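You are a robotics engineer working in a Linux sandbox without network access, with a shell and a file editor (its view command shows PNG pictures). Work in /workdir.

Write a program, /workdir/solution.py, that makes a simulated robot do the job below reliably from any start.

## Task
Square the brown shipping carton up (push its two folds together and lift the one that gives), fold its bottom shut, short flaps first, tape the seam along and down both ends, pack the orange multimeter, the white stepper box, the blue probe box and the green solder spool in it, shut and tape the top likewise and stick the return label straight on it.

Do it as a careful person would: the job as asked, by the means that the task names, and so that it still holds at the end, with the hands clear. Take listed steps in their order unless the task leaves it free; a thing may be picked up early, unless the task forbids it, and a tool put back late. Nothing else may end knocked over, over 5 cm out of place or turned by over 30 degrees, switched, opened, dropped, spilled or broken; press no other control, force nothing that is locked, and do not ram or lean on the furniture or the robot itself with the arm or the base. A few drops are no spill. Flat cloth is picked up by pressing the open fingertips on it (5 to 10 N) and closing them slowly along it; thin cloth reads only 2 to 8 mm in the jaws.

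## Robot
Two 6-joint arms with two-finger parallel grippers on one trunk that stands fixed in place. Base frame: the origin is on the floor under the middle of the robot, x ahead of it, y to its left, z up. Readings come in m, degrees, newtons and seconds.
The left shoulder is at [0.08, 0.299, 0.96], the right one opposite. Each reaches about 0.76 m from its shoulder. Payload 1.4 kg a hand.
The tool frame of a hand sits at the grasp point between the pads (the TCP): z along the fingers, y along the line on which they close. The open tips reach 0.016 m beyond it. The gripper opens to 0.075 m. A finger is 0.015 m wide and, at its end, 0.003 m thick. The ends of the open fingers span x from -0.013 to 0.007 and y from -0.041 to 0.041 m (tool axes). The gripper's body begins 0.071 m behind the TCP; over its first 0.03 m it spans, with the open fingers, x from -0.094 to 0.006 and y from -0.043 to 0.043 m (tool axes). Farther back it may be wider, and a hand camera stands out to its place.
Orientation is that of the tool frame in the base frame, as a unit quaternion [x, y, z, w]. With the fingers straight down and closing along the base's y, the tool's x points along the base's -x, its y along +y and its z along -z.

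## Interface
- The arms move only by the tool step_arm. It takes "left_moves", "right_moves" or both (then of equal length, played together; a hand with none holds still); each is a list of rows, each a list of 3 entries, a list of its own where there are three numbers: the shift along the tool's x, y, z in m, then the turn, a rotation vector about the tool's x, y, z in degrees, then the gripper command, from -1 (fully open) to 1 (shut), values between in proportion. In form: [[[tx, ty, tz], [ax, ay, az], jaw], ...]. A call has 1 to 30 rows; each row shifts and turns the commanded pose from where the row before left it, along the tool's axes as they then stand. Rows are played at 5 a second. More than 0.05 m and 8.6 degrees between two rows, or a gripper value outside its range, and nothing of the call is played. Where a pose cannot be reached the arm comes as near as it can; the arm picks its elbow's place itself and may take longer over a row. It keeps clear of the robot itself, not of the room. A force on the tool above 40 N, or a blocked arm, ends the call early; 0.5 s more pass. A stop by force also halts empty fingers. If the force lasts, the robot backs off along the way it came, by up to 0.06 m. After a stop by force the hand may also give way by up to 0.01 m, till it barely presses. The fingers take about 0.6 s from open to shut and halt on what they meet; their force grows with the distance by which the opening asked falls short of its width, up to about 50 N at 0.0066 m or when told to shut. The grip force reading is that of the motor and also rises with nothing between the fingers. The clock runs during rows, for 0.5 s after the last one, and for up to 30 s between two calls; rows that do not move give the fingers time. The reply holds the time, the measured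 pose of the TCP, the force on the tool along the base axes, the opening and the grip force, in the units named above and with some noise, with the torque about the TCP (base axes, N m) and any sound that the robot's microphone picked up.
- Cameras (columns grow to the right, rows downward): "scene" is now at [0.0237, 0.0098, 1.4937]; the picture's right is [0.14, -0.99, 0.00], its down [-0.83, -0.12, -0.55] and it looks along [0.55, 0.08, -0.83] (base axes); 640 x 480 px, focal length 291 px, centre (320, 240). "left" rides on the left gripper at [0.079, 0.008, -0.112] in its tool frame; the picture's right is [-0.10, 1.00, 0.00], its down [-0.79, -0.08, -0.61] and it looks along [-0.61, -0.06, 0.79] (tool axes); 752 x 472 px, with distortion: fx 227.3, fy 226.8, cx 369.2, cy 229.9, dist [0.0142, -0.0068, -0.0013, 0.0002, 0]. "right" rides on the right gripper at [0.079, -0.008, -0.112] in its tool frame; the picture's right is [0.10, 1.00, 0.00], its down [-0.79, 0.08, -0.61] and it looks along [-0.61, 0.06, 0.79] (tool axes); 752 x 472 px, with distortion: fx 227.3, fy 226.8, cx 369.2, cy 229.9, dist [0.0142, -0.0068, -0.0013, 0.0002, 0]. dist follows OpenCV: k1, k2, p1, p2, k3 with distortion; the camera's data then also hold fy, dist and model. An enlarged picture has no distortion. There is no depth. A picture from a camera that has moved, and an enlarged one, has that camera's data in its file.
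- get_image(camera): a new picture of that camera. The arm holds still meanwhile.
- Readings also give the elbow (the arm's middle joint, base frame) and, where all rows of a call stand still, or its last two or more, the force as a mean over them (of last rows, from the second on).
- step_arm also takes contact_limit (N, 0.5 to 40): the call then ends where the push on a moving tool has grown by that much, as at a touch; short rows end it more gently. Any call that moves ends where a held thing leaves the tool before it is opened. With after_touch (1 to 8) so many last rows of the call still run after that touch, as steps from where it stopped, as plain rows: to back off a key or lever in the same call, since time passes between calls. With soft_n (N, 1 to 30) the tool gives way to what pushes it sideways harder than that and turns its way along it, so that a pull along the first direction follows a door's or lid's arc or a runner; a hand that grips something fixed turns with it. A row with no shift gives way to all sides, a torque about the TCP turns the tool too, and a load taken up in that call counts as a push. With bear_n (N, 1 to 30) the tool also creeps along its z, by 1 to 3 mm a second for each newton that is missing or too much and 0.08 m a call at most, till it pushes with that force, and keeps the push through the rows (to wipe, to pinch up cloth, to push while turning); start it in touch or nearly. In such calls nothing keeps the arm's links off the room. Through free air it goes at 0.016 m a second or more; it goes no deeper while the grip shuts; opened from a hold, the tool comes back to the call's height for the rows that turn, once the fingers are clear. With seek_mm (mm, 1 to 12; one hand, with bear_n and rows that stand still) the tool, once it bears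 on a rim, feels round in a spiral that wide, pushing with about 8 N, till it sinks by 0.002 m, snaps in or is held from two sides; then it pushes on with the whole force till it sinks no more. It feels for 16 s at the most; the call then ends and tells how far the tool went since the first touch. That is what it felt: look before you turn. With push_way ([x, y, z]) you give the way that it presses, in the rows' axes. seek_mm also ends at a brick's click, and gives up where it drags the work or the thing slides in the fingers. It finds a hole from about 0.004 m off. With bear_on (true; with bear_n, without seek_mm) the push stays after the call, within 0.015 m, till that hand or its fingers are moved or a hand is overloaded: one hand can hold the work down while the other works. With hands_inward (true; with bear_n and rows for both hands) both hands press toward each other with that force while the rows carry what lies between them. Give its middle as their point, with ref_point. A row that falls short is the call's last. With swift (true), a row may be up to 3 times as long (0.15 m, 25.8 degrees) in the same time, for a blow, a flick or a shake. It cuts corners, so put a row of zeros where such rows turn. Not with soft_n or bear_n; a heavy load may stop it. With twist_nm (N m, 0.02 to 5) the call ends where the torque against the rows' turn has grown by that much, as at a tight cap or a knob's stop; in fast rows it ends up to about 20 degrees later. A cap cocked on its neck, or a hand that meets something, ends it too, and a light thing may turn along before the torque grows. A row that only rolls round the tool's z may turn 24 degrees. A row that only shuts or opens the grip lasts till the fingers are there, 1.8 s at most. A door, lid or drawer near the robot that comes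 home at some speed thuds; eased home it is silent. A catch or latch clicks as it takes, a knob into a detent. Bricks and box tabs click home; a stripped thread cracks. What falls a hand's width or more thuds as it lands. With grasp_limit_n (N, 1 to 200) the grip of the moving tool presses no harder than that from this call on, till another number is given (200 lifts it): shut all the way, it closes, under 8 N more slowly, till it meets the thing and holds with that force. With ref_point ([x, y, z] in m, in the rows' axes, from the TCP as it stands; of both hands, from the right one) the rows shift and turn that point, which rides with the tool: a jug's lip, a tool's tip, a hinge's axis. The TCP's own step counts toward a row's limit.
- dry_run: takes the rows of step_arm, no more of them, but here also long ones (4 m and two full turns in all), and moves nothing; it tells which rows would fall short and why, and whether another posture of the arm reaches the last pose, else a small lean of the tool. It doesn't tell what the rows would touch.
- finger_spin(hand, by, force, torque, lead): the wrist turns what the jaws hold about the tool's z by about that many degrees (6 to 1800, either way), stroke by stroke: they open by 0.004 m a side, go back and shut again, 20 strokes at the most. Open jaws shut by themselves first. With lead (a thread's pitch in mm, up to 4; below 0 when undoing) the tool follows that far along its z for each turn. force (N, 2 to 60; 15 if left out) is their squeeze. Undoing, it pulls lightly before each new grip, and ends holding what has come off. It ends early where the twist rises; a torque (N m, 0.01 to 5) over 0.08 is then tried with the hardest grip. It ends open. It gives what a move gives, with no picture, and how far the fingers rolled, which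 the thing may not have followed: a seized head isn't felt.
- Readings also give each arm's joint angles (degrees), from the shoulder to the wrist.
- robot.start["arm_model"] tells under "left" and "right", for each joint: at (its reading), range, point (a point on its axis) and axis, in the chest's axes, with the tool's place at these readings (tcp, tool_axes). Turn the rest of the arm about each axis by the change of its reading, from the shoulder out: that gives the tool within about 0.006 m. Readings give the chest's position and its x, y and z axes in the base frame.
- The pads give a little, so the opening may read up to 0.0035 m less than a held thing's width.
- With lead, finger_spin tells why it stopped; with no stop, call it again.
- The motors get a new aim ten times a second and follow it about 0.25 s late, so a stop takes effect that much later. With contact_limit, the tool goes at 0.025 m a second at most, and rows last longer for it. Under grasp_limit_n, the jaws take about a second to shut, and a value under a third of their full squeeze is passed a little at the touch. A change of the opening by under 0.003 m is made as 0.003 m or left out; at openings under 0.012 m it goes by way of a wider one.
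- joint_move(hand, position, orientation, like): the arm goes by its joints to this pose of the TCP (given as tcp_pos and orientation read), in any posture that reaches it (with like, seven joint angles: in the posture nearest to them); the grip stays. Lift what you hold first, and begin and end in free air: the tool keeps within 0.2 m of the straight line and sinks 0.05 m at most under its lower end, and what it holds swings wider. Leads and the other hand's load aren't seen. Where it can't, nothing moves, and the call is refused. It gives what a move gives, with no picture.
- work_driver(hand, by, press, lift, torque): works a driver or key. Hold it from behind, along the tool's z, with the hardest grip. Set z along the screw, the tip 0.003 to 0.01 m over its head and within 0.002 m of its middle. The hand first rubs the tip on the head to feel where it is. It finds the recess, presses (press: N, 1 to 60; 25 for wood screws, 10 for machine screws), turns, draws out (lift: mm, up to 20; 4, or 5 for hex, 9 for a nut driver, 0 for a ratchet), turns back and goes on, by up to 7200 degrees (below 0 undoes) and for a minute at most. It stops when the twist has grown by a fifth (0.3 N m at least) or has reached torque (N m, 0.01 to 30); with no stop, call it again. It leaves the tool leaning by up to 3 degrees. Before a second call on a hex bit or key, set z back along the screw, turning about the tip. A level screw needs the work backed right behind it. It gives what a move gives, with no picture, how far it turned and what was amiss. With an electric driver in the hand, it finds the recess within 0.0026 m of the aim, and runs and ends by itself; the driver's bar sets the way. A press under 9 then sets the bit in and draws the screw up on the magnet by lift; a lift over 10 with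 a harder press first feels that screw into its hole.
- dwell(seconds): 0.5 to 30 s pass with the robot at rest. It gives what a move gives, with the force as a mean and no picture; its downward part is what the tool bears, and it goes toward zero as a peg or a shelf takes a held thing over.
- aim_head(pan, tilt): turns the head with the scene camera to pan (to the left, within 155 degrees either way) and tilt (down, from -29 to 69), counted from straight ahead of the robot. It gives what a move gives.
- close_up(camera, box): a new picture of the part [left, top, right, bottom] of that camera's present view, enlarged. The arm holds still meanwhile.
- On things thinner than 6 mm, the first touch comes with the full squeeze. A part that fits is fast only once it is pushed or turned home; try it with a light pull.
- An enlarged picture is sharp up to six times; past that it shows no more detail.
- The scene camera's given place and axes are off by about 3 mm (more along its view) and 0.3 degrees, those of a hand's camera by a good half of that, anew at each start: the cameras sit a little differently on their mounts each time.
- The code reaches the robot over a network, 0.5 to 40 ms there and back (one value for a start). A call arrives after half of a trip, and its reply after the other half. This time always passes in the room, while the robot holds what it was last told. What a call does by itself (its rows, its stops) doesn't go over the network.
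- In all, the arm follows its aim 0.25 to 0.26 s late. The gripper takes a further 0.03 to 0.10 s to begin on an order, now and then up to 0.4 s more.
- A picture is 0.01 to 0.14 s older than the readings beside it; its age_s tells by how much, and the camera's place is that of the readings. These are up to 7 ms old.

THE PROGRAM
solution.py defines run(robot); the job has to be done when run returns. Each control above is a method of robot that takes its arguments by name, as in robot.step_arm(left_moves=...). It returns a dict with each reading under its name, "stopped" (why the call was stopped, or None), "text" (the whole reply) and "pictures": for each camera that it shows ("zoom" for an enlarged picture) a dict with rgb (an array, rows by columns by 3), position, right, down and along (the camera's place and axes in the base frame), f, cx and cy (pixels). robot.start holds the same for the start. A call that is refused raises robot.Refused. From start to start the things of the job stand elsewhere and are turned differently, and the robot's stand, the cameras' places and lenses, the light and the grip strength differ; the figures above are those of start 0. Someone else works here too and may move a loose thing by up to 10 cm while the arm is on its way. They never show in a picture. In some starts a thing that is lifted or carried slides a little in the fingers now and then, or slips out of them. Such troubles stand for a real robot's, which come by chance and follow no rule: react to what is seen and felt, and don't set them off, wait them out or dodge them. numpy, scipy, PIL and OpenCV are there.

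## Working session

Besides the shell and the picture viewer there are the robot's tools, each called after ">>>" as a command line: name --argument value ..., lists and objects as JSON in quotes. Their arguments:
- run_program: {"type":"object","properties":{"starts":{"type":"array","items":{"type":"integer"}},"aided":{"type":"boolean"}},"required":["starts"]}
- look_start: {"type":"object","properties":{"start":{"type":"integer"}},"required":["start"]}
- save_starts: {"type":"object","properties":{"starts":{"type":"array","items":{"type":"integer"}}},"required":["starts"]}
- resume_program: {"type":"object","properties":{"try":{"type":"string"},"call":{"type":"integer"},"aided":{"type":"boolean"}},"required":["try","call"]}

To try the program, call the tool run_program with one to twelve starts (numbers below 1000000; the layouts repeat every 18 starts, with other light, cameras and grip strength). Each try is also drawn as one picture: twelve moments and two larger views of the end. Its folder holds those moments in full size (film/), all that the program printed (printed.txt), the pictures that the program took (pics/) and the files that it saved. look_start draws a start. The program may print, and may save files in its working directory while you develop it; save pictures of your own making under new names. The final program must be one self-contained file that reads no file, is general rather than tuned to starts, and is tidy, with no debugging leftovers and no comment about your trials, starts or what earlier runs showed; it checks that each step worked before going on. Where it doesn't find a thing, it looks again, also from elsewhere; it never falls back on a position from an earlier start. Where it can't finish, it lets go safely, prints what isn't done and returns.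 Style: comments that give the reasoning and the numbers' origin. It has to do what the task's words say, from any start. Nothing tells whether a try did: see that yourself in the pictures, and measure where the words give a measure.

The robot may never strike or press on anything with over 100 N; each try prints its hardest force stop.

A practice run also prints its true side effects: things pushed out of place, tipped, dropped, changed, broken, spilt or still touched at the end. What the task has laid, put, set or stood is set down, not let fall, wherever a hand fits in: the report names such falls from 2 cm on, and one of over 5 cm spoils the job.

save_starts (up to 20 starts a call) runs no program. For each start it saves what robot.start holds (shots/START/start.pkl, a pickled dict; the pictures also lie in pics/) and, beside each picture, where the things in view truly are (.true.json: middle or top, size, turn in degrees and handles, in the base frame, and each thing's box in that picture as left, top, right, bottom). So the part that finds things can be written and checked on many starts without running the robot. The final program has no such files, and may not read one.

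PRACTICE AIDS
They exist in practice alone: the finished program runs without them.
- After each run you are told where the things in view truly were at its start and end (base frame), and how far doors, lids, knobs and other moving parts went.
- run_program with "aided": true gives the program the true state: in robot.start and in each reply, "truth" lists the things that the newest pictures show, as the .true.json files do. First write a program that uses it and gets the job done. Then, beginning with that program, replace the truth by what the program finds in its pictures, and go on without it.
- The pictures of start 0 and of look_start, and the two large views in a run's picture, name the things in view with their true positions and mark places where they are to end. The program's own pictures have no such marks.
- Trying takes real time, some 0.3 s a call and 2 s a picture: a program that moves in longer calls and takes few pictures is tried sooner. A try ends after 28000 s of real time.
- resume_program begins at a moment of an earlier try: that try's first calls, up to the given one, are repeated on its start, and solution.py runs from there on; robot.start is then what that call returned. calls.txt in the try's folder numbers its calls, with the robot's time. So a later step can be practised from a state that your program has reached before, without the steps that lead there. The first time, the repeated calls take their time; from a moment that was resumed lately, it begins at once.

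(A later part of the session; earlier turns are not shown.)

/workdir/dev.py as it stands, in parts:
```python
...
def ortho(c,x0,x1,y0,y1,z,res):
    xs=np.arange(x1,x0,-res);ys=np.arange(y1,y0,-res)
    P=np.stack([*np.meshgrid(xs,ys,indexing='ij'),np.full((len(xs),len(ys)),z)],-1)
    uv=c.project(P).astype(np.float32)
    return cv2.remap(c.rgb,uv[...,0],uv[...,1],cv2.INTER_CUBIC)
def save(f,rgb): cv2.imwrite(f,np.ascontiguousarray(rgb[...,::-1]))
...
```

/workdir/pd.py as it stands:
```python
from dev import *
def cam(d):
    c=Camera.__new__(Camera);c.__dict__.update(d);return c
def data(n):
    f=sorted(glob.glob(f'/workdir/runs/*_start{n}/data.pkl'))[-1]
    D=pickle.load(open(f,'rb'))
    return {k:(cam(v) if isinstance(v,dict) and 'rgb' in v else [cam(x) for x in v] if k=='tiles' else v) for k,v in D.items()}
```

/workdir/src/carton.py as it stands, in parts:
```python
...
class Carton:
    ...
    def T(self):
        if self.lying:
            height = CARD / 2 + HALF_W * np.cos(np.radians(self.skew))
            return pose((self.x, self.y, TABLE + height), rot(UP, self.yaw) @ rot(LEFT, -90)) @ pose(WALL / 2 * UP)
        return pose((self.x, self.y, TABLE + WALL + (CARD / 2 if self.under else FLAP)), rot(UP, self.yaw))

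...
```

View /workdir/pics/m.png

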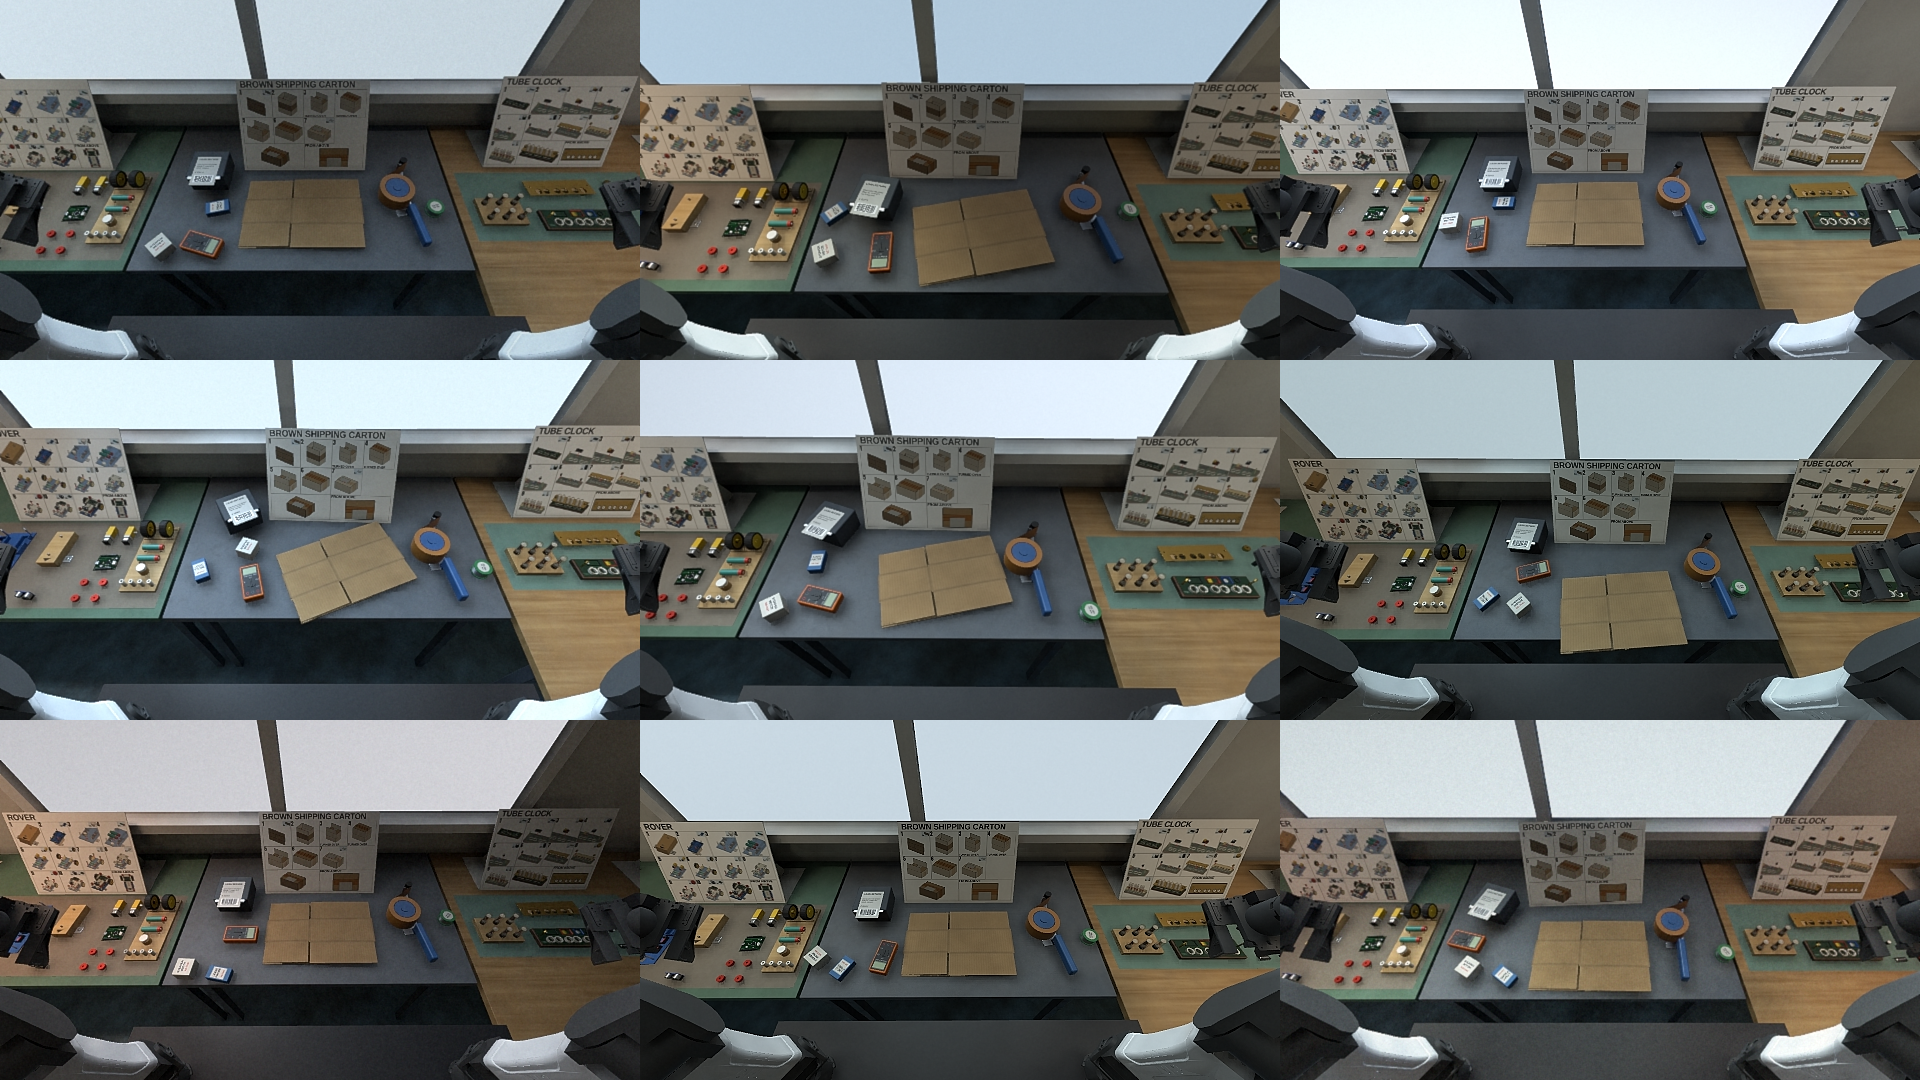

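>>> run_program --starts '[27,28,29,30,31,32,33,34,35]' --aided true

```text
start 27: the program ran to its end; ended at 67 s after 77 calls; force stops 0; side effects: none; picture: runs/088_start27/film.png
truly, at the start (base frame, m): brown shipping carton middle [0.466, 0.131, 0.742], turned -87.0 degrees; orange multimeter middle [0.481, 0.316, 0.755], turned -129.0 degrees; brown shipping carton inside top [0.426, 0.129, 0.818], turned -87.0 degrees; white stepper box middle [0.38, 0.458, 0.759], turned 117.0 degrees; blue probe box middle [0.481, 0.451, 0.752], turned -137.0 degrees; green solder spool middle [0.48, -0.396, 0.754], turned -18.0 degrees; return label middle [0.604, 0.394, 0.815], turned -100.0 degrees; brown shipping carton back bottom flap middle [0.389, -0.023, 0.751], turned to 0.0 degrees (shut 90.0, open 0.0); white sleeve middle [0.399, 0.612, 0.762], turned 90.0 degrees; white sleeve middle [0.399, 0.638, 0.762], turned 90.0 degrees; white sleeve middle [0.399, 0.586, 0.762], turned 90.0 degrees; white sleeve middle [0.399, 0.664, 0.762], turned 90.0 degrees; brown shipping carton front bottom flap middle [0.382, 0.127, 0.742], turned to 0.0 degrees (shut 90.0, open 0.0); red thumb nut middle [0.358, 0.734, 0.746], turned -90.0 degrees; brown shipping carton back wall middle [0.473, -0.019, 0.751], turned to 178.0 degrees (shut 90.0, open 0.0); brown shipping carton left bottom flap middle [0.384, 0.162, 0.748], turned to 0.0 degrees (shut 90.0, open 0.0)
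truly, at the end (base frame, m): brown shipping carton middle [0.466, 0.131, 0.742], turned -87.0 degrees; orange multimeter middle [0.481, 0.316, 0.755], turned -129.0 degrees; brown shipping carton inside top [0.426, 0.129, 0.818], turned -87.0 degrees; white stepper box middle [0.38, 0.458, 0.759], turned 117.0 degrees; blue probe box middle [0.481, 0.451, 0.752], turned -137.0 degrees; green solder spool middle [0.48, -0.396, 0.754], turned -18.0 degrees; return label middle [0.604, 0.394, 0.815], turned -100.0 degrees; white sleeve middle [0.399, 0.586, 0.762], turned 90.0 degrees; white sleeve middle [0.399, 0.612, 0.762], turned 90.0 degrees; white sleeve middle [0.399, 0.638, 0.762], turned 90.0 degrees; digit tube middle [0.457, -0.565, 0.778], turned -104.0 degrees; digit tube middle [0.457, -0.519, 0.778], turned -82.0 degrees; white sleeve middle [0.399, 0.664, 0.762], turned 90.0 degrees; digit tube middle [0.457, -0.611, 0.778], turned -65.0 degrees; ball castor middle [0.444, 0.625, 0.765], turned -90.0 degrees; red thumb nut middle [0.358, 0.734, 0.746], turned -90.0 degrees
truly, parts that move: brown shipping carton back bottom flap turns from 90 (shut) to 0 (open) degrees: 0 at the start, 0 to 0 on the way, 0 at the end; brown shipping carton front bottom flap turns from 90 (shut) to 0 (open) degrees: 0 at the start, 0 to 0 on the way, 0 at the end; brown shipping carton back wall turns from 90 (shut) to 0 (open) degrees: 178 at the start, 178 to 178 on the way, 178 at the end; brown shipping carton left bottom flap turns from 90 (shut) to 0 (open) degrees: 0 at the start, 0 to 0 on the way, 0 at the end; brown shipping carton left wall turns from 90 (shut) to 0 (open) degrees: 2 at the start, 2 to 2 on the way, 2 at the end; brown shipping carton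 back top flap turns from 90 (shut) to 0 (open) degrees: 0 at the start, 0 to 0 on the way, 0 at the end; brown shipping carton left top flap turns from 90 (shut) to 0 (open) degrees: 0 at the start, 0 to 0 on the way, 0 at the end; brown shipping carton front top flap turns from 90 (shut) to 0 (open) degrees: 0 at the start, 0 to 0 on the way, 0 at the end

start 28: the program ran to its end; ended at 72 s after 77 calls; force stops 0; side effects: none; picture: runs/088_start28/film.png
truly, at the start (base frame, m): orange multimeter middle [0.525, 0.256, 0.755], turned -66.0 degrees; brown shipping carton inside top [0.476, 0.056, 0.818], turned -89.0 degrees; white stepper box middle [0.449, 0.359, 0.759], turned -94.0 degrees; blue probe box middle [0.55, 0.421, 0.752], turned -175.0 degrees; green solder spool middle [0.468, -0.459, 0.754], turned -151.0 degrees; return label middle [0.671, 0.334, 0.815], turned -60.0 degrees; brown shipping carton back bottom flap middle [0.435, -0.095, 0.751], turned to 0.0 degrees (shut 90.0, open 0.0); brown shipping carton front bottom flap middle [0.431, 0.055, 0.742], turned to 0.0 degrees (shut 90.0, open 0.0); brown shipping carton right bottom flap middle [0.44, -0.13, 0.744], turned to -0.0 degrees (shut 90.0, open 0.0); brown shipping carton left bottom flap middle [0.434, 0.09, 0.748], turned to 0.0 degrees (shut 90.0, open 0.0); brown shipping carton back wall middle [0.519, -0.093, 0.751], turned to 178.0 degrees (shut 90.0, open 0.0); brown shipping carton left wall middle [0.514, 0.092, 0.748], turned to 2.0 degrees (shut 90.0, open 0.0); brown shipping carton back top flap middle [0.603, -0.091, 0.751], turned to 0.0 degrees (shut 90.0, open 0.0); brown shipping carton front top flap middle [0.599, 0.059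, 0.742], turned to 0.0 degrees (shut 90.0, open 0.0); brown shipping carton left top flap middle [0.594, 0.094, 0.748], turned to 0.0 degrees (shut 90.0, open 0.0); white sleeve middle [0.449, 0.536, 0.762], turned 90.0 degrees
truly, at the end (base frame, m): brown shipping carton middle [0.515, 0.057, 0.742], turned -89.0 degrees; orange multimeter middle [0.525, 0.256, 0.755], turned -66.0 degrees; brown shipping carton inside top [0.476, 0.056, 0.818], turned -89.0 degrees; white stepper box middle [0.449, 0.359, 0.759], turned -94.0 degrees; blue probe box middle [0.55, 0.421, 0.752], turned -175.0 degrees; green solder spool middle [0.468, -0.459, 0.754], turned -151.0 degrees; return label middle [0.671, 0.334, 0.815], turned -60.0 degrees; white sleeve middle [0.449, 0.562, 0.762], turned 90.0 degrees; white sleeve middle [0.449, 0.588, 0.762], turned 90.0 degrees; white sleeve middle [0.449, 0.536, 0.762], turned 90.0 degrees; white sleeve middle [0.449, 0.614, 0.762], turned 90.0 degrees; red thumb nut middle [0.408, 0.684, 0.746], turned -90.0 degrees; digit tube middle [0.507, -0.569, 0.778], turned -82.0 degrees; ball castor middle [0.494, 0.575, 0.765], turned -90.0 degrees; digit tube middle [0.507, -0.615, 0.778], turned -104.0 degrees; red thumb nut middle [0.408, 0.74, 0.746], turned -90.0 degrees
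truly, parts that move: brown shipping carton back bottom flap turns from 90 (shut) to 0 (open) degrees: 0 at the start, 0 to 0 on the way, 0 at the end; brown shipping carton front bottom flap turns from 90 (shut) to 0 (open) degrees: 0 at the start, 0 to 0 on the way, 0 at the end; brown shipping carton right bottom flap turns from 90 (shut) to 0 (open) degrees: -0 at the start, -0 to -0 on the way, -0 at the end; brown shipping carton left bottom flap turns from 90 (shut) to 0 (open) degrees: 0 at the start, 0 to 0 on the way, 0 at the end; brown shipping carton back wall turns from 90 (shut) to 0 (open) degrees: 178 at the start, 178 to 178 on the way, 178 at the end; brown shipping carton left wall turns from 90 (shut) to 0 (open) degrees: 2 at the start, 2 to 2 on the way, 2 at the end; brown shipping carton back top flap turns from 90 (shut) to 0 (open) degrees: 0 at the start, 0 to 0 on the way, 0 at the end; brown shipping carton front top flap turns from 90 (shut) to 0 (open) degrees: 0 at the start, 0 to 0 on the way, 0 at the end

start 29: the program ran to its end; ended at 69 s after 77 calls; force stops 0; side effects: none; picture: runs/088_start29/film.png
truly, at the start (base frame, m): brown shipping carton middle [0.391, 0.03, 0.742], turned -87.0 degrees; orange multimeter middle [0.405, 0.261, 0.755], turned 5.0 degrees; brown shipping carton inside top [0.351, 0.027, 0.818], turned -87.0 degrees; white stepper box middle [0.314, 0.353, 0.759], turned 26.0 degrees; blue probe box middle [0.488, 0.386, 0.752], turned -7.0 degrees; green solder spool middle [0.527, -0.418, 0.754], turned -54.0 degrees; return label middle [0.568, 0.333, 0.815], turned -92.0 degrees; white sleeve middle [0.349, 0.588, 0.762], turned 90.0 degrees; white sleeve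 middle [0.349, 0.562, 0.762], turned 90.0 degrees; white sleeve middle [0.349, 0.614, 0.762], turned 90.0 degrees; white sleeve middle [0.349, 0.536, 0.762], turned 90.0 degrees; brown shipping carton back bottom flap middle [0.316, -0.125, 0.751], turned to 0.0 degrees (shut 90.0, open 0.0); ball castor middle [0.394, 0.575, 0.765], turned -90.0 degrees; brown shipping carton front bottom flap middle [0.307, 0.025, 0.742], turned to 0.0 degrees (shut 90.0, open 0.0); red thumb nut middle [0.308, 0.684, 0.746], turned -90.0 degrees; brown shipping carton left bottom flap middle [0.309, 0.06, 0.748], turned to 0.0 degrees (shut 90.0, open 0.0)
truly, at the end (base frame, m): brown shipping carton middle [0.391, 0.03, 0.742], turned -87.0 degrees; orange multimeter middle [0.405, 0.261, 0.755], turned 5.0 degrees; brown shipping carton inside top [0.351, 0.027, 0.818], turned -87.0 degrees; white stepper box middle [0.314, 0.353, 0.759], turned 26.0 degrees; blue probe box middle [0.488, 0.386, 0.752], turned -7.0 degrees; green solder spool middle [0.527, -0.418, 0.754], turned -54.0 degrees; return label middle [0.568, 0.333, 0.815], turned -92.0 degrees; white sleeve middle [0.349, 0.562, 0.762], turned 90.0 degrees; white sleeve middle [0.349, 0.588, 0.762], turned 90.0 degrees; white sleeve middle [0.349, 0.536, 0.762], turned 90.0 degrees; white sleeve middle [0.349, 0.614, 0.762], turned 90.0 degrees; digit tube middle [0.407, -0.569, 0.778], turned -82.0 degrees; digit tube middle [0.407, -0.615, 0.778], turned -104.0 degrees; ball castor middle [0.394, 0.575, 0.765], turned -90.0 degrees; digit tube middle [0.407, -0.661, 0.778], turned -65.0 degrees; red thumb nut middle [0.308, 0.684, 0.746], turned -90.0 degrees
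truly, parts that move: brown shipping carton back bottom flap turns from 90 (shut) to 0 (open) degrees: 0 at the start, 0 to 0 on the way, 0 at the end; brown shipping carton front bottom flap turns from 90 (shut) to 0 (open) degrees: 0 at the start, 0 to 0 on the way, 0 at the end; brown shipping carton left bottom flap turns from 90 (shut) to 0 (open) degrees: 0 at the start, 0 to 0 on the way, 0 at the end; brown shipping carton back wall turns from 90 (shut) to 0 (open) degrees: 178 at the start, 178 to 178 on the way, 178 at the end; brown shipping carton left wall turns from 90 (shut) to 0 (open) degrees: 2 at the start, 2 to 2 on the way, 2 at the end; brown shipping carton back top flap turns from 90 (shut) to 0 (open) degrees: 0 at the start, 0 to 0 on the way, 0 at the end; brown shipping carton front top flap turns from 90 (shut) to 0 (open) degrees: 0 at the start, 0 to 0 on the way, 0 at the end; brown shipping carton left top flap turns from 90 (shut) to 0 (open) degrees: 0 at the start, 0 to 0 on the way, 0 at the end

start 30: the program ran to its end; ended at 70 s after 77 calls; force stops 0; side effects: none; picture: runs/088_start30/film.png
truly, at the start (base frame, m): orange multimeter middle [0.391, 0.245, 0.755], turned 106.0 degrees; brown shipping carton inside top [0.426, 0.04, 0.818], turned -109.0 degrees; white stepper box middle [0.38, 0.42, 0.759], turned -37.0 degrees; blue probe box middle [0.523, 0.275, 0.752], turned 102.0 degrees; green solder spool middle [0.546, -0.433, 0.754], turned -4.0 degrees; return label middle [0.63, 0.311, 0.815], turned -73.0 degrees; brown shipping carton back bottom flap middle [0.336, -0.087, 0.751], turned to 0.0 degrees (shut 90.0, open 0.0); brown shipping carton back wall middle [0.415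, -0.115, 0.751], turned to 178.0 degrees (shut 90.0, open 0.0); brown shipping carton left bottom flap middle [0.4, 0.086, 0.748], turned to 0.0 degrees (shut 90.0, open 0.0); brown shipping carton front bottom flap middle [0.385, 0.054, 0.742], turned to 0.0 degrees (shut 90.0, open 0.0); brown shipping carton left wall middle [0.475, 0.06, 0.748], turned to 2.0 degrees (shut 90.0, open 0.0); brown shipping carton back top flap middle [0.494, -0.142, 0.751], turned to 0.0 degrees (shut 90.0, open 0.0); white sleeve middle [0.399, 0.536, 0.762], turned 90.0 degrees; brown shipping carton front top flap middle [0.543, 0.0, 0.742], turned to 0.0 degrees (shut 90.0, open 0.0); label feeder middle [0.655, 0.319, 0.777], turned -73.0 degrees; brown shipping carton left top flap middle [0.551, 0.034, 0.748], turned to 0.0 degrees (shut 90.0, open 0.0)
truly, at the end (base frame, m): brown shipping carton middle [0.464, 0.027, 0.742], turned -109.0 degrees; orange multimeter middle [0.391, 0.245, 0.755], turned 106.0 degrees; brown shipping carton inside top [0.426, 0.04, 0.818], turned -109.0 degrees; white stepper box middle [0.38, 0.42, 0.759], turned -37.0 degrees; blue probe box middle [0.523, 0.275, 0.752], turned 102.0 degrees; green solder spool middle [0.546, -0.433, 0.754], turned -4.0 degrees; return label middle [0.63, 0.311, 0.815], turned -73.0 degrees; white sleeve middle [0.399, 0.562, 0.762], turned 90.0 degrees; white sleeve middle [0.399, 0.536, 0.762], turned 90.0 degrees; white sleeve middle [0.399, 0.588, 0.762], turned 90.0 degrees; white sleeve middle [0.399, 0.614, 0.762], turned 90.0 degrees; digit tube middle [0.457, -0.569, 0.778], turned -82.0 degrees; ball castor middle [0.444, 0.575, 0.765], turned -90.0 degrees; red thumb nut middle [0.358, 0.684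, 0.746], turned -90.0 degrees; digit tube middle [0.457, -0.615, 0.778], turned -104.0 degrees; digit tube middle [0.457, -0.661, 0.778], turned -65.0 degrees
truly, parts that move: brown shipping carton back bottom flap turns from 90 (shut) to 0 (open) degrees: 0 at the start, 0 to 0 on the way, 0 at the end; brown shipping carton back wall turns from 90 (shut) to 0 (open) degrees: 178 at the start, 178 to 178 on the way, 178 at the end; brown shipping carton left bottom flap turns from 90 (shut) to 0 (open) degrees: 0 at the start, 0 to 0 on the way, 0 at the end; brown shipping carton front bottom flap turns from 90 (shut) to 0 (open) degrees: 0 at the start, 0 to 0 on the way, 0 at the end; brown shipping carton left wall turns from 90 (shut) to 0 (open) degrees: 2 at the start, 2 to 2 on the way, 2 at the end; brown shipping carton back top flap turns from 90 (shut) to 0 (open) degrees: 0 at the start, 0 to 0 on the way, 0 at the end; brown shipping carton front top flap turns from 90 (shut) to 0 (open) degrees: 0 at the start, 0 to 0 on the way, 0 at the end; brown shipping carton left top flap turns from 90 (shut) to 0 (open) degrees: 0 at the start, 0 to 0 on the way, 0 at the end

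start 31: the program ran to its end; ended at 71 s after 77 calls; force stops 0; side effects: none; picture: runs/088_start31/film.png
truly, at the start (base frame, m): brown shipping carton middle [0.537, 0.175, 0.742], turned -90.0 degrees; orange multimeter middle [0.509, 0.4, 0.755], turned -106.0 degrees; brown shipping carton inside top [0.497, 0.175, 0.818], turned -90.0 degrees; white stepper box middle [0.391, 0.542, 0.759], turned 61.0 degrees; blue probe box middle [0.542, 0.482, 0.752], turned 95.0 degrees; green solder spool middle [0.542, -0.31, 0.754], turned -75.0 degrees; return label middle [0.647, 0.41, 0.815], turned -90.0 degrees; brown shipping carton back bottom flap middle [0.453, 0.025, 0.751], turned to 0.0 degrees (shut 90.0, open 0.0); brown shipping carton right bottom flap middle [0.457, -0.01, 0.744], turned to -0.0 degrees (shut 90.0, open 0.0); brown shipping carton left bottom flap middle [0.457, 0.21, 0.748], turned to 0.0 degrees (shut 90.0, open 0.0); brown shipping carton front bottom flap middle [0.453, 0.175, 0.742], turned to 0.0 degrees (shut 90.0, open 0.0); brown shipping carton back wall middle [0.537, 0.025, 0.751], turned to 178.0 degrees (shut 90.0, open 0.0); white sleeve middle [0.449, 0.636, 0.762], turned 90.0 degrees; brown shipping carton left wall middle [0.537, 0.21, 0.748], turned to 2.0 degrees (shut 90.0, open 0.0); white sleeve middle [0.449, 0.662, 0.762], turned 90.0 degrees; white sleeve middle [0.449, 0.688, 0.762], turned 90.0 degrees
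truly, at the end (base frame, m): brown shipping carton middle [0.537, 0.175, 0.742], turned -90.0 degrees; orange multimeter middle [0.509, 0.4, 0.755], turned -106.0 degrees; brown shipping carton inside top [0.497, 0.175, 0.818], turned -90.0 degrees; white stepper box middle [0.391, 0.542, 0.759], turned 61.0 degrees; blue probe box middle [0.542, 0.482, 0.752], turned 95.0 degrees; green solder spool middle [0.542, -0.31, 0.754], turned -75.0 degrees; return label middle [0.647, 0.41, 0.815], turned -90.0 degrees; white sleeve middle [0.449, 0.636, 0.762], turned 90.0 degrees; white sleeve middle [0.449, 0.662, 0.762], turned 90.0 degrees; white sleeve middle [0.449, 0.688, 0.762], turned 90.0 degrees; digit tube middle [0.507, -0.561, 0.778], turned -65.0 degrees; digit tube middle [0.507, -0.515, 0.778], turned -104.0 degrees; white sleeve middle [0.449, 0.714, 0.762], turned 90.0 degrees; digit tube middle [0.507, -0.469, 0.778], turned -82.0 degrees; ball castor middle [0.494, 0.675, 0.765], turned -90.0 degrees; red thumb nut middle [0.408, 0.784, 0.746], turned -90.0 degrees
truly, parts that move: brown shipping carton back bottom flap turns from 90 (shut) to 0 (open) degrees: 0 at the start, 0 to 0 on the way, 0 at the end; brown shipping carton right bottom flap turns from 90 (shut) to 0 (open) degrees: -0 at the start, -0 to -0 on the way, -0 at the end; brown shipping carton left bottom flap turns from 90 (shut) to 0 (open) degrees: 0 at the start, 0 to 0 on the way, 0 at the end; brown shipping carton front bottom flap turns from 90 (shut) to 0 (open) degrees: 0 at the start, 0 to 0 on the way, 0 at the end; brown shipping carton back wall turns from 90 (shut) to 0 (open) degrees: 178 at the start, 178 to 178 on the way, 178 at the end; brown shipping carton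 left wall turns from 90 (shut) to 0 (open) degrees: 2 at the start, 2 to 2 on the way, 2 at the end; brown shipping carton left top flap turns from 90 (shut) to 0 (open) degrees: 0 at the start, 0 to 0 on the way, 0 at the end; brown shipping carton front top flap turns from 90 (shut) to 0 (open) degrees: 0 at the start, 0 to 0 on the way, 0 at the end

start 32: the program ran to its end; ended at 73 s after 77 calls; force stops 0; side effects: none; picture: runs/088_start32/film.png
truly, at the start (base frame, m): brown shipping carton middle [0.487, -0.029, 0.742], turned -80.0 degrees; orange multimeter middle [0.541, 0.323, 0.755], turned 102.0 degrees; brown shipping carton inside top [0.448, -0.036, 0.818], turned -80.0 degrees; white stepper box middle [0.422, 0.196, 0.759], turned 138.0 degrees; blue probe box middle [0.529, 0.183, 0.752], turned 104.0 degrees; green solder spool middle [0.523, -0.553, 0.754], turned -2.0 degrees; return label middle [0.657, 0.189, 0.815], turned -89.0 degrees; brown shipping carton back bottom flap middle [0.431, -0.191, 0.751], turned to 0.0 degrees (shut 90.0, open 0.0); brown shipping carton front bottom flap middle [0.405, -0.044, 0.742], turned to 0.0 degrees (shut 90.0, open 0.0); brown shipping carton back wall middle [0.514, -0.177, 0.751], turned to 178.0 degrees (shut 90.0, open 0.0); brown shipping carton left bottom flap middle [0.402, -0.009, 0.748], turned to 0.0 degrees (shut 90.0, open 0.0); brown shipping carton left wall middle [0.481, 0.006, 0.748], turned to 2.0 degrees (shut 90.0, open 0.0); brown shipping carton back top flap middle [0.596, -0.162, 0.751], turned to 0.0 degrees (shut 90.0, open 0.0); white sleeve middle [0.449, 0.436, 0.762], turned 90.0 degrees; brown shipping carton front top flap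 middle [0.57, -0.014, 0.742], turned to 0.0 degrees (shut 90.0, open 0.0); white sleeve middle [0.449, 0.462, 0.762], turned 90.0 degrees
truly, at the end (base frame, m): brown shipping carton middle [0.487, -0.029, 0.742], turned -80.0 degrees; orange multimeter middle [0.541, 0.323, 0.755], turned 102.0 degrees; brown shipping carton inside top [0.448, -0.036, 0.818], turned -80.0 degrees; white stepper box middle [0.422, 0.196, 0.759], turned 138.0 degrees; blue probe box middle [0.529, 0.183, 0.752], turned 104.0 degrees; green solder spool middle [0.523, -0.553, 0.754], turned -2.0 degrees; return label middle [0.657, 0.189, 0.815], turned -89.0 degrees; red thumb nut middle [0.408, 0.584, 0.746], turned -90.0 degrees; white sleeve middle [0.449, 0.514, 0.762], turned 90.0 degrees; white sleeve middle [0.449, 0.488, 0.762], turned 90.0 degrees; red thumb nut middle [0.408, 0.64, 0.746], turned -90.0 degrees; white sleeve middle [0.449, 0.462, 0.762], turned 90.0 degrees; white sleeve middle [0.449, 0.436, 0.762], turned 90.0 degrees; red thumb nut middle [0.459, 0.584, 0.746], turned -90.0 degrees; ball castor middle [0.494, 0.475, 0.765], turned -90.0 degrees; red thumb nut middle [0.459, 0.64, 0.746], turned -90.0 degrees
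truly, parts that move: brown shipping carton back bottom flap turns from 90 (shut) to 0 (open) degrees: 0 at the start, 0 to 0 on the way, 0 at the end; brown shipping carton front bottom flap turns from 90 (shut) to 0 (open) degrees: 0 at the start, 0 to 0 on the way, 0 at the end; brown shipping carton back wall turns from 90 (shut) to 0 (open) degrees: 178 at the start, 178 to 178 on the way, 178 at the end; brown shipping carton left bottom flap turns from 90 (shut) to 0 (open) degrees: 0 at the start, 0 to 0 on the way, 0 at the end; brown shipping carton left wall turns from 90 (shut) to 0 (open) degrees: 2 at the start, 2 to 2 on the way, 2 at the end; brown shipping carton back top flap turns from 90 (shut) to 0 (open) degrees: 0 at the start, 0 to 0 on the way, 0 at the end; brown shipping carton front top flap turns from 90 (shut) to 0 (open) degrees: 0 at the start, 0 to 0 on the way, 0 at the end; brown shipping carton left top flap turns from 90 (shut) to 0 (open) degrees: 0 at the start, 0 to 0 on the way, 0 at the end

start 33: the program ran to its end; ended at 70 s after 77 calls; force stops 0; side effects: none; picture: runs/088_start33/film.png
truly, at the start (base frame, m): brown shipping carton middle [0.463, 0.083, 0.742], turned -77.0 degrees; orange multimeter middle [0.463, 0.374, 0.755], turned 133.0 degrees; brown shipping carton inside top [0.424, 0.074, 0.818], turned -77.0 degrees; white stepper box middle [0.575, 0.403, 0.759], turned -24.0 degrees; blue probe box middle [0.464, 0.484, 0.752], turned -74.0 degrees; green solder spool middle [0.451, -0.361, 0.754], turned -99.0 degrees; return label middle [0.724, 0.352, 0.815], turned -96.0 degrees; digit tube middle [0.507, -0.519, 0.778], turned -82.0 degrees; digit tube middle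 [0.507, -0.565, 0.778], turned -104.0 degrees; digit tube middle [0.559, -0.519, 0.778], turned -95.0 degrees; digit tube middle [0.507, -0.611, 0.778], turned -65.0 degrees; tube rack middle [0.533, -0.565, 0.748], turned -90.0 degrees; digit tube middle [0.559, -0.565, 0.778], turned -78.0 degrees; white sleeve middle [0.449, 0.586, 0.762], turned 90.0 degrees; white sleeve middle [0.449, 0.612, 0.762], turned 90.0 degrees; blue tape gun middle [0.561, -0.261, 0.769], turned 10.0 degrees
truly, at the end (base frame, m): brown shipping carton middle [0.463, 0.083, 0.742], turned -77.0 degrees; orange multimeter middle [0.463, 0.374, 0.755], turned 133.0 degrees; brown shipping carton inside top [0.424, 0.074, 0.818], turned -77.0 degrees; white stepper box middle [0.575, 0.403, 0.759], turned -24.0 degrees; blue probe box middle [0.464, 0.484, 0.752], turned -74.0 degrees; green solder spool middle [0.451, -0.361, 0.754], turned -99.0 degrees; return label middle [0.724, 0.352, 0.815], turned -96.0 degrees; white sleeve middle [0.449, 0.586, 0.762], turned 90.0 degrees; white sleeve middle [0.449, 0.612, 0.762], turned 90.0 degrees; white sleeve middle [0.449, 0.638, 0.762], turned 90.0 degrees; white sleeve middle [0.449, 0.664, 0.762], turned 90.0 degrees; digit tube middle [0.507, -0.565, 0.778], turned -104.0 degrees; digit tube middle [0.507, -0.519, 0.778], turned -82.0 degrees; ball castor middle [0.494, 0.625, 0.765], turned -90.0 degrees; digit tube middle [0.507, -0.611, 0.778], turned -65.0 degrees; red thumb nut middle [0.408, 0.734, 0.746], turned -90.0 degrees
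truly, parts that move: brown shipping carton right bottom flap turns from 90 (shut) to 0 (open) degrees: -0 at the start, -0 to -0 on the way, -0 at the end; brown shipping carton left wall turns from 90 (shut) to 0 (open) degrees: 2 at the start, 2 to 2 on the way, 2 at the end; brown shipping carton left bottom flap turns from 90 (shut) to 0 (open) degrees: 0 at the start, 0 to 0 on the way, 0 at the end; brown shipping carton left top flap turns from 90 (shut) to 0 (open) degrees: 0 at the start, 0 to 0 on the way, 0 at the end; brown shipping carton front bottom flap turns from 90 (shut) to 0 (open) degrees: 0 at the start, 0 to 0 on the way, 0 at the end; brown shipping carton front top flap turns from 90 (shut) to 0 (open) degrees: 0 at the start, 0 to 0 on the way, 0 at the end; brown shipping carton back wall turns from 90 (shut) to 0 (open) degrees: 178 at the start, 178 to 178 on the way, 178 at the end; brown shipping carton back top flap turns from 90 (shut) to 0 (open) degrees: 0 at the start, 0 to 0 on the way, 0 at the end

start 34: the program ran to its end; ended at 69 s after 77 calls; force stops 0; side effects: none; picture: runs/088_start34/film.png
truly, at the start (base frame, m): brown shipping carton middle [0.426, 0.045, 0.742], turned -75.0 degrees; orange multimeter middle [0.426, 0.27, 0.755], turned -3.0 degrees; brown shipping carton inside top [0.388, 0.034, 0.818], turned -75.0 degrees; white stepper box middle [0.437, 0.407, 0.759], turned -50.0 degrees; blue probe box middle [0.519, 0.393, 0.752], turned 3.0 degrees; green solder spool middle [0.546, -0.408, 0.754], turned -83.0 degrees; return label middle [0.592, 0.302, 0.815], turned -90.0 degrees; brown shipping carton back bottom flap middle [0.385, -0.122, 0.751], turned to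 0.0 degrees (shut 90.0, open 0.0); brown shipping carton front bottom flap middle [0.346, 0.023, 0.742], turned to 0.0 degrees (shut 90.0, open 0.0); brown shipping carton left bottom flap middle [0.34, 0.058, 0.748], turned to 0.0 degrees (shut 90.0, open 0.0); brown shipping carton back wall middle [0.466, -0.1, 0.751], turned to 178.0 degrees (shut 90.0, open 0.0); brown shipping carton left wall middle [0.417, 0.079, 0.748], turned to 2.0 degrees (shut 90.0, open 0.0); white sleeve middle [0.399, 0.536, 0.762], turned 90.0 degrees; white sleeve middle [0.399, 0.562, 0.762], turned 90.0 degrees; white sleeve middle [0.399, 0.588, 0.762], turned 90.0 degrees; white sleeve middle [0.399, 0.614, 0.762], turned 90.0 degrees
truly, at the end (base frame, m): brown shipping carton middle [0.426, 0.045, 0.742], turned -75.0 degrees; orange multimeter middle [0.426, 0.27, 0.755], turned -3.0 degrees; brown shipping carton inside top [0.388, 0.034, 0.818], turned -75.0 degrees; white stepper box middle [0.437, 0.407, 0.759], turned -50.0 degrees; blue probe box middle [0.519, 0.393, 0.752], turned 3.0 degrees; green solder spool middle [0.546, -0.408, 0.754], turned -83.0 degrees; return label middle [0.592, 0.302, 0.815], turned -90.0 degrees; white sleeve middle [0.399, 0.562, 0.762], turned 90.0 degrees; white sleeve middle [0.399, 0.536, 0.762], turned 90.0 degrees; white sleeve middle [0.399, 0.588, 0.762], turned 90.0 degrees; white sleeve middle [0.399, 0.614, 0.762], turned 90.0 degrees; red thumb nut middle [0.358, 0.684, 0.746], turned -90.0 degrees; digit tube middle [0.457, -0.569, 0.778], turned -82.0 degrees; ball castor middle [0.444, 0.575, 0.765], turned -90.0 degrees; digit tube middle [0.457, -0.615, 0.778], turned -104.0 degrees; digit tube middle [0.457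, -0.661, 0.778], turned -65.0 degrees
truly, parts that move: brown shipping carton back bottom flap turns from 90 (shut) to 0 (open) degrees: 0 at the start, 0 to 0 on the way, 0 at the end; brown shipping carton front bottom flap turns from 90 (shut) to 0 (open) degrees: 0 at the start, 0 to 0 on the way, 0 at the end; brown shipping carton left bottom flap turns from 90 (shut) to 0 (open) degrees: 0 at the start, 0 to 0 on the way, 0 at the end; brown shipping carton back wall turns from 90 (shut) to 0 (open) degrees: 178 at the start, 178 to 178 on the way, 178 at the end; brown shipping carton left wall turns from 90 (shut) to 0 (open) degrees: 2 at the start, 2 to 2 on the way, 2 at the end; brown shipping carton left top flap turns from 90 (shut) to 0 (open) degrees: 0 at the start, 0 to 0 on the way, 0 at the end; brown shipping carton front top flap turns from 90 (shut) to 0 (open) degrees: 0 at the start, 0 to 0 on the way, 0 at the end; brown shipping carton back top flap turns from 90 (shut) to 0 (open) degrees: 0 at the start, 0 to 0 on the way, 0 at the end

start 35: the program ran to its end; ended at 69 s after 77 calls; force stops 0; side effects: none; picture: runs/088_start35/film.png
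truly, at the start (base frame, m): brown shipping carton middle [0.374, 0.185, 0.742], turned -87.0 degrees; orange multimeter middle [0.343, 0.406, 0.755], turned -92.0 degrees; brown shipping carton inside top [0.335, 0.183, 0.818], turned -87.0 degrees; white stepper box middle [0.407, 0.505, 0.759], turned -20.0 degrees; blue probe box middle [0.318, 0.504, 0.752], turned 161.0 degrees; green solder spool middle [0.494, -0.331, 0.754], turned 20.0 degrees; return label middle [0.55, 0.41, 0.815], turned -88.0 degrees; brown shipping carton back bottom flap middle [0.298, 0.031, 0.751], turned to 0.0 degrees (shut 90.0, open 0.0); brown shipping carton back wall middle [0.382, 0.035, 0.751], turned to 178.0 degrees (shut 90.0, open 0.0); brown shipping carton front bottom flap middle [0.291, 0.181, 0.742], turned to 0.0 degrees (shut 90.0, open 0.0); brown shipping carton left bottom flap middle [0.293, 0.216, 0.748], turned to 0.0 degrees (shut 90.0, open 0.0); brown shipping carton back top flap middle [0.465, 0.039, 0.751], turned to 0.0 degrees (shut 90.0, open 0.0); white sleeve middle [0.349, 0.636, 0.762], turned 90.0 degrees; brown shipping carton left wall middle [0.373, 0.22, 0.748], turned to 2.0 degrees (shut 90.0, open 0.0); white sleeve middle [0.349, 0.662, 0.762], turned 90.0 degrees; ball castor middle [0.394, 0.675, 0.765], turned -90.0 degrees
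truly, at the end (base frame, m): brown shipping carton middle [0.374, 0.185, 0.742], turned -87.0 degrees; orange multimeter middle [0.343, 0.406, 0.755], turned -92.0 degrees; brown shipping carton inside top [0.335, 0.183, 0.818], turned -87.0 degrees; white stepper box middle [0.407, 0.505, 0.759], turned -20.0 degrees; blue probe box middle [0.318, 0.504, 0.752], turned 161.0 degrees; green solder spool middle [0.494, -0.331, 0.754], turned 20.0 degrees; return label middle [0.55, 0.41, 0.815], turned -88.0 degrees; digit tube middle [0.407, -0.561, 0.778], turned -65.0 degrees; digit tube middle [0.407, -0.515, 0.778], turned -104.0 degrees; white sleeve middle [0.349, 0.636, 0.762], turned 90.0 degrees; digit tube middle [0.407, -0.469, 0.778], turned -82.0 degrees; white sleeve middle [0.349, 0.662, 0.762], turned 90.0 degrees; white sleeve middle [0.349, 0.688, 0.762], turned 90.0 degrees; digit tube middle [0.459, -0.561, 0.778], turned -118.0 degrees; ball castor middle [0.394, 0.675, 0.765], turned -90.0 degrees; digit tube middle [0.459, -0.515, 0.778], turned -78.0 degrees
truly, parts that move: brown shipping carton back bottom flap turns from 90 (shut) to 0 (open) degrees: 0 at the start, 0 to 0 on the way, 0 at the end; brown shipping carton back wall turns from 90 (shut) to 0 (open) degrees: 178 at the start, 178 to 178 on the way, 178 at the end; brown shipping carton front bottom flap turns from 90 (shut) to 0 (open) degrees: 0 at the start, 0 to 0 on the way, 0 at the end; brown shipping carton left bottom flap turns from 90 (shut) to 0 (open) degrees: 0 at the start, 0 to 0 on the way, 0 at the end; brown shipping carton back top flap turns from 90 (shut) to 0 (open) degrees: 0 at the start, 0 to 0 on the way, 0 at the end; brown shipping carton left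 wall turns from 90 (shut) to 0 (open) degrees: 2 at the start, 2 to 2 on the way, 2 at the end; brown shipping carton front top flap turns from 90 (shut) to 0 (open) degrees: 0 at the start, 0 to 0 on the way, 0 at the end; brown shipping carton left top flap turns from 90 (shut) to 0 (open) degrees: 0 at the start, 0 to 0 on the way, 0 at the end
```

```bash
cd /workdir && cat runs/088_start*/log.txt | grep '^(' ; python3 - <<'E'
from pd import *
for n in range(18,36):
    D=data(n);T=D['truth'];f=T['brown shipping carton'];g=T['blue tape gun'];p=T['carton leaflet']
    print(n,'carton',f['centre'][:2],f['yaw']+90,'gun',g['centre'][:2],g['yaw'],'poster',p['centre'][:2],p['yaw'],'spool',T['green solder spool']['centre'][:2])
ims=[]
for n in range(18,36):
    D=data(n);ims.append(ortho(D['overview'],0.2,0.85,-0.7,0.7,0.74,0.003))
save('pics/m.png',np.vstack([np.hstack(ims[k:k+3]) for k in range(0,18,3)]))
E
```

```text
(np.float64(0.28691541782062796), 7819)
(np.float64(0.3363301457455116), 6175)
(np.float64(0.22162088177743233), 8808)
(np.float64(0.2836488805231511), 7144)
(np.float64(0.26624368040394675), 6620)
(np.float64(0.29059798462411074), 6865)
(np.float64(0.24419979368781725), 6495)
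(np.float64(0.278676344033539), 6609)
(np.float64(0.21707706327139437), 7464)
18 carton [0.487, 0.125] 0.0 gun [0.511, -0.261] 10.0 poster [0.753, 0.05] -90.0 spool [0.492, -0.36]
19 carton [0.403, 0.024] 10.0 gun [0.47, -0.37] 9.0 poster [0.714, 0.027] -91.0 spool [0.486, -0.5]
20 carton [0.487, 0.125] 0.0 gun [0.511, -0.261] 10.0 poster [0.753, 0.05] -90.0 spool [0.492, -0.36]
21 carton [0.488, -0.007] 22.0 gun [0.544, -0.362] 8.0 poster [0.798, -0.041] -92.0 spool [0.5, -0.49]Traceback (most recent call last):
  File "<stdin>", line 3, in <module>
KeyError: 'carton leaflet'
```

View /workdir/pics/m.png

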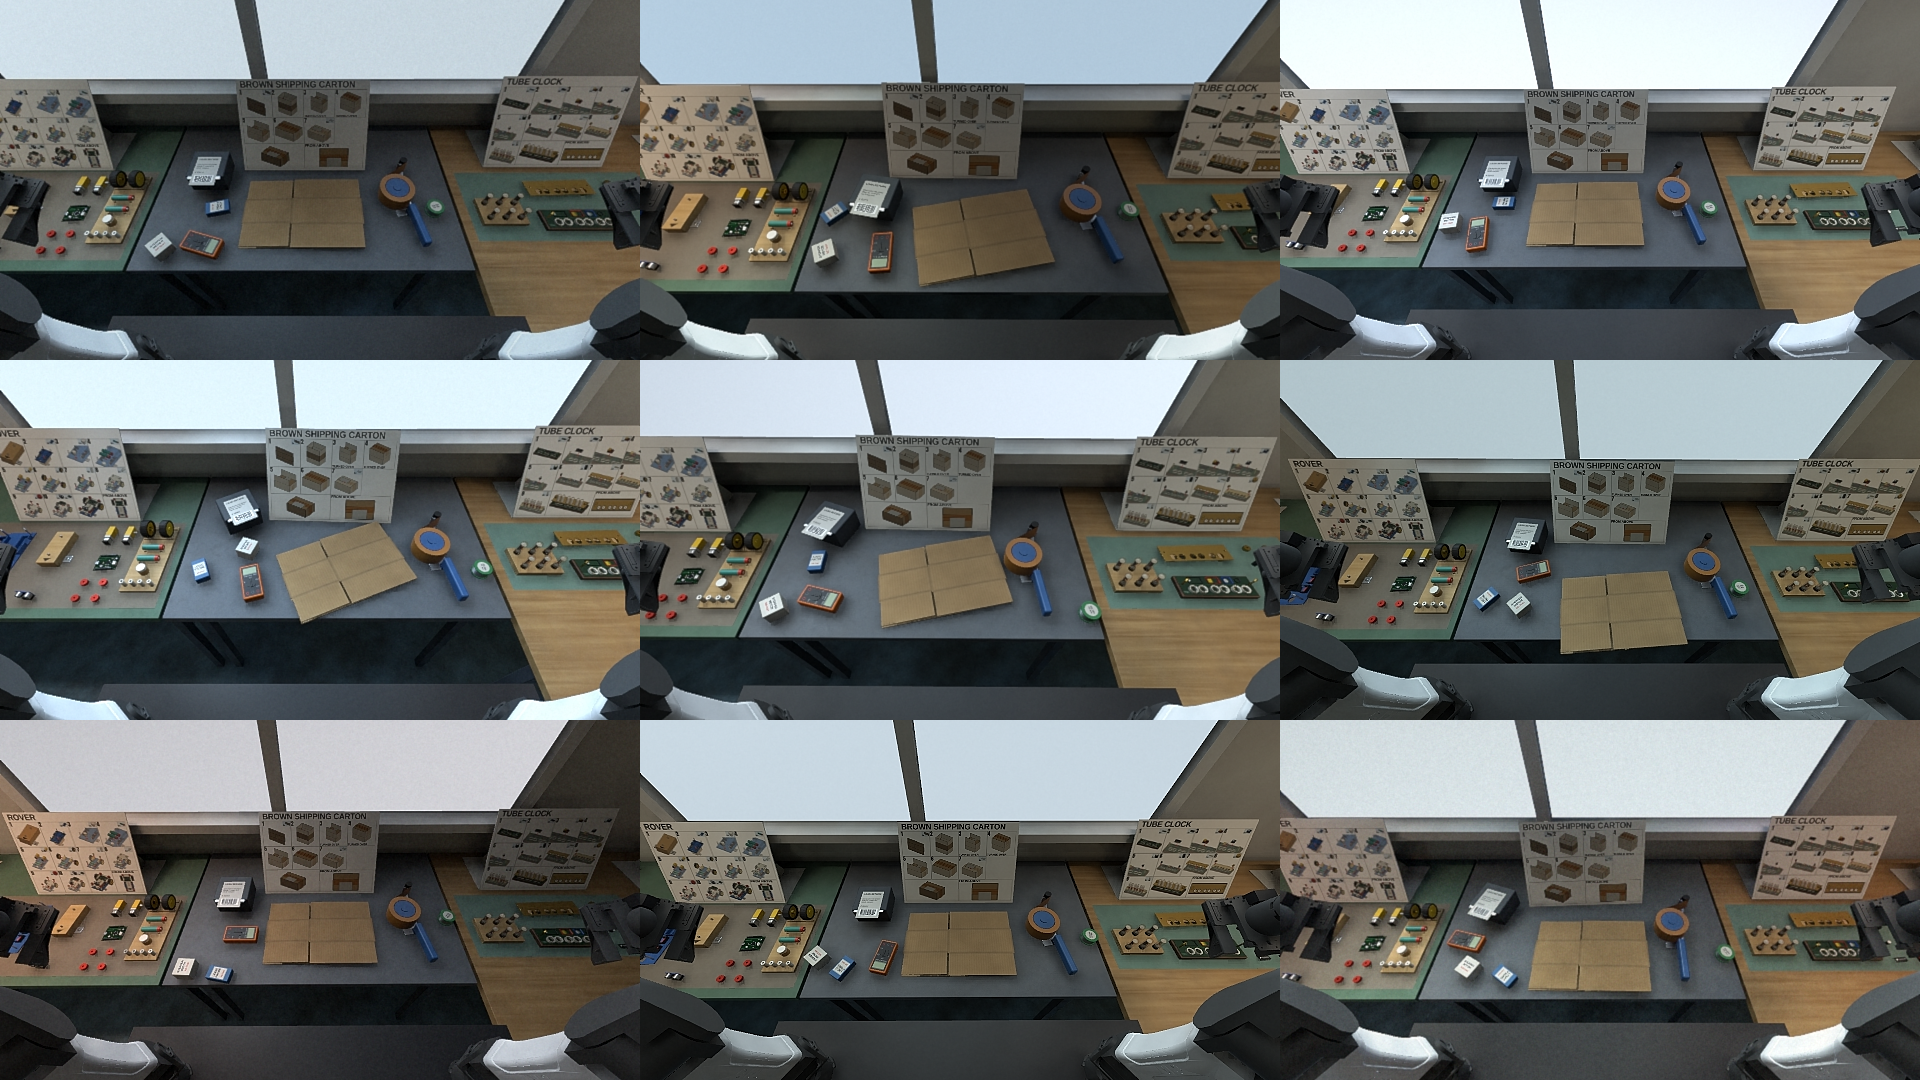

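```bash
cd /workdir && python3 - <<'E'
from pd import *
for n in range(18,36):
    D=data(n);T=D['truth'];f=T['brown shipping carton'];g=T.get('blue tape gun',{});p=T.get('carton leaflet',{})
    print(n,'carton',f['centre'][:2],f['yaw']+90,'gun',g.get('centre'),g.get('yaw'),'poster',p.get('centre'),p.get('yaw'))
ims=[]
for n in range(18,36):
    D=data(n);im=ortho(D['overview'],0.2,0.82,-0.7,0.7,0.74,0.003);cv2.putText(im,str(n),(4,200),0,0.6,(255,255,0),1);ims.append(im)
save('pics/m.png',np.vstack([np.hstack(ims[k:k+3]) for k in range(0,18,3)]))
E
```

```text
18 carton [0.487, 0.125] 0.0 gun [0.511, -0.261, 0.769] 10.0 poster [0.753, 0.05, 0.873] -90.0
19 carton [0.403, 0.024] 10.0 gun [0.47, -0.37, 0.769] 9.0 poster [0.714, 0.027, 0.873] -91.0
20 carton [0.487, 0.125] 0.0 gun [0.511, -0.261, 0.769] 10.0 poster [0.753, 0.05, 0.873] -90.0
21 carton [0.488, -0.007] 22.0 gun [0.544, -0.362, 0.769] 8.0 poster [0.798, -0.041, 0.873] -92.0
22 carton [0.468, 0.128] 12.0 gun [0.508, -0.203, 0.769] 5.0 poster None None
23 carton [0.34, 0.013] 4.0 gun [0.458, -0.364, 0.769] 7.0 poster [0.699, -0.04, 0.873] -91.0
24 carton [0.487, 0.075] 0.0 gun [0.511, -0.311, 0.769] 10.0 poster [0.753, 0.0, 0.873] -90.0
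25 carton [0.437, 0.075] 0.0 gun [0.461, -0.311, 0.769] 10.0 poster [0.703, 0.0, 0.873] -90.0
26 carton [0.397, 0.103] -1.0 gun [0.452, -0.249, 0.769] -5.0 poster [0.689, 0.054, 0.873] -88.0
27 carton [0.466, 0.131] 3.0 gun [0.57, -0.28, 0.769] 1.0 poster [0.765, 0.073, 0.873] -86.0
28 carton [0.515, 0.057] 1.0 gun [0.549, -0.307, 0.769] 8.0 poster None None
29 carton [0.391, 0.03] 3.0 gun [0.469, -0.304, 0.769] 3.0 poster [0.702, 0.009, 0.873] -93.0
30 carton [0.464, 0.027] -19.0 gun [0.579, -0.3, 0.769] -3.0 poster [0.754, 0.012, 0.873] -93.0
31 carton [0.537, 0.175] 0.0 gun [0.561, -0.211, 0.769] 10.0 poster None None
32 carton [0.487, -0.029] 10.0 gun [0.566, -0.416, 0.769] 10.0 poster None None
33 carton [0.463, 0.083] 13.0 gun [0.561, -0.261, 0.769] 10.0 poster None None
34 carton [0.426, 0.045] 15.0 gun [0.522, -0.313, 0.769] 7.0 poster [0.755, 0.015, 0.873] -89.0
35 carton [0.374, 0.185] 3.0 gun [0.506, -0.211, 0.769] -3.0 poster [0.689, 0.107, 0.873] -90.0
```

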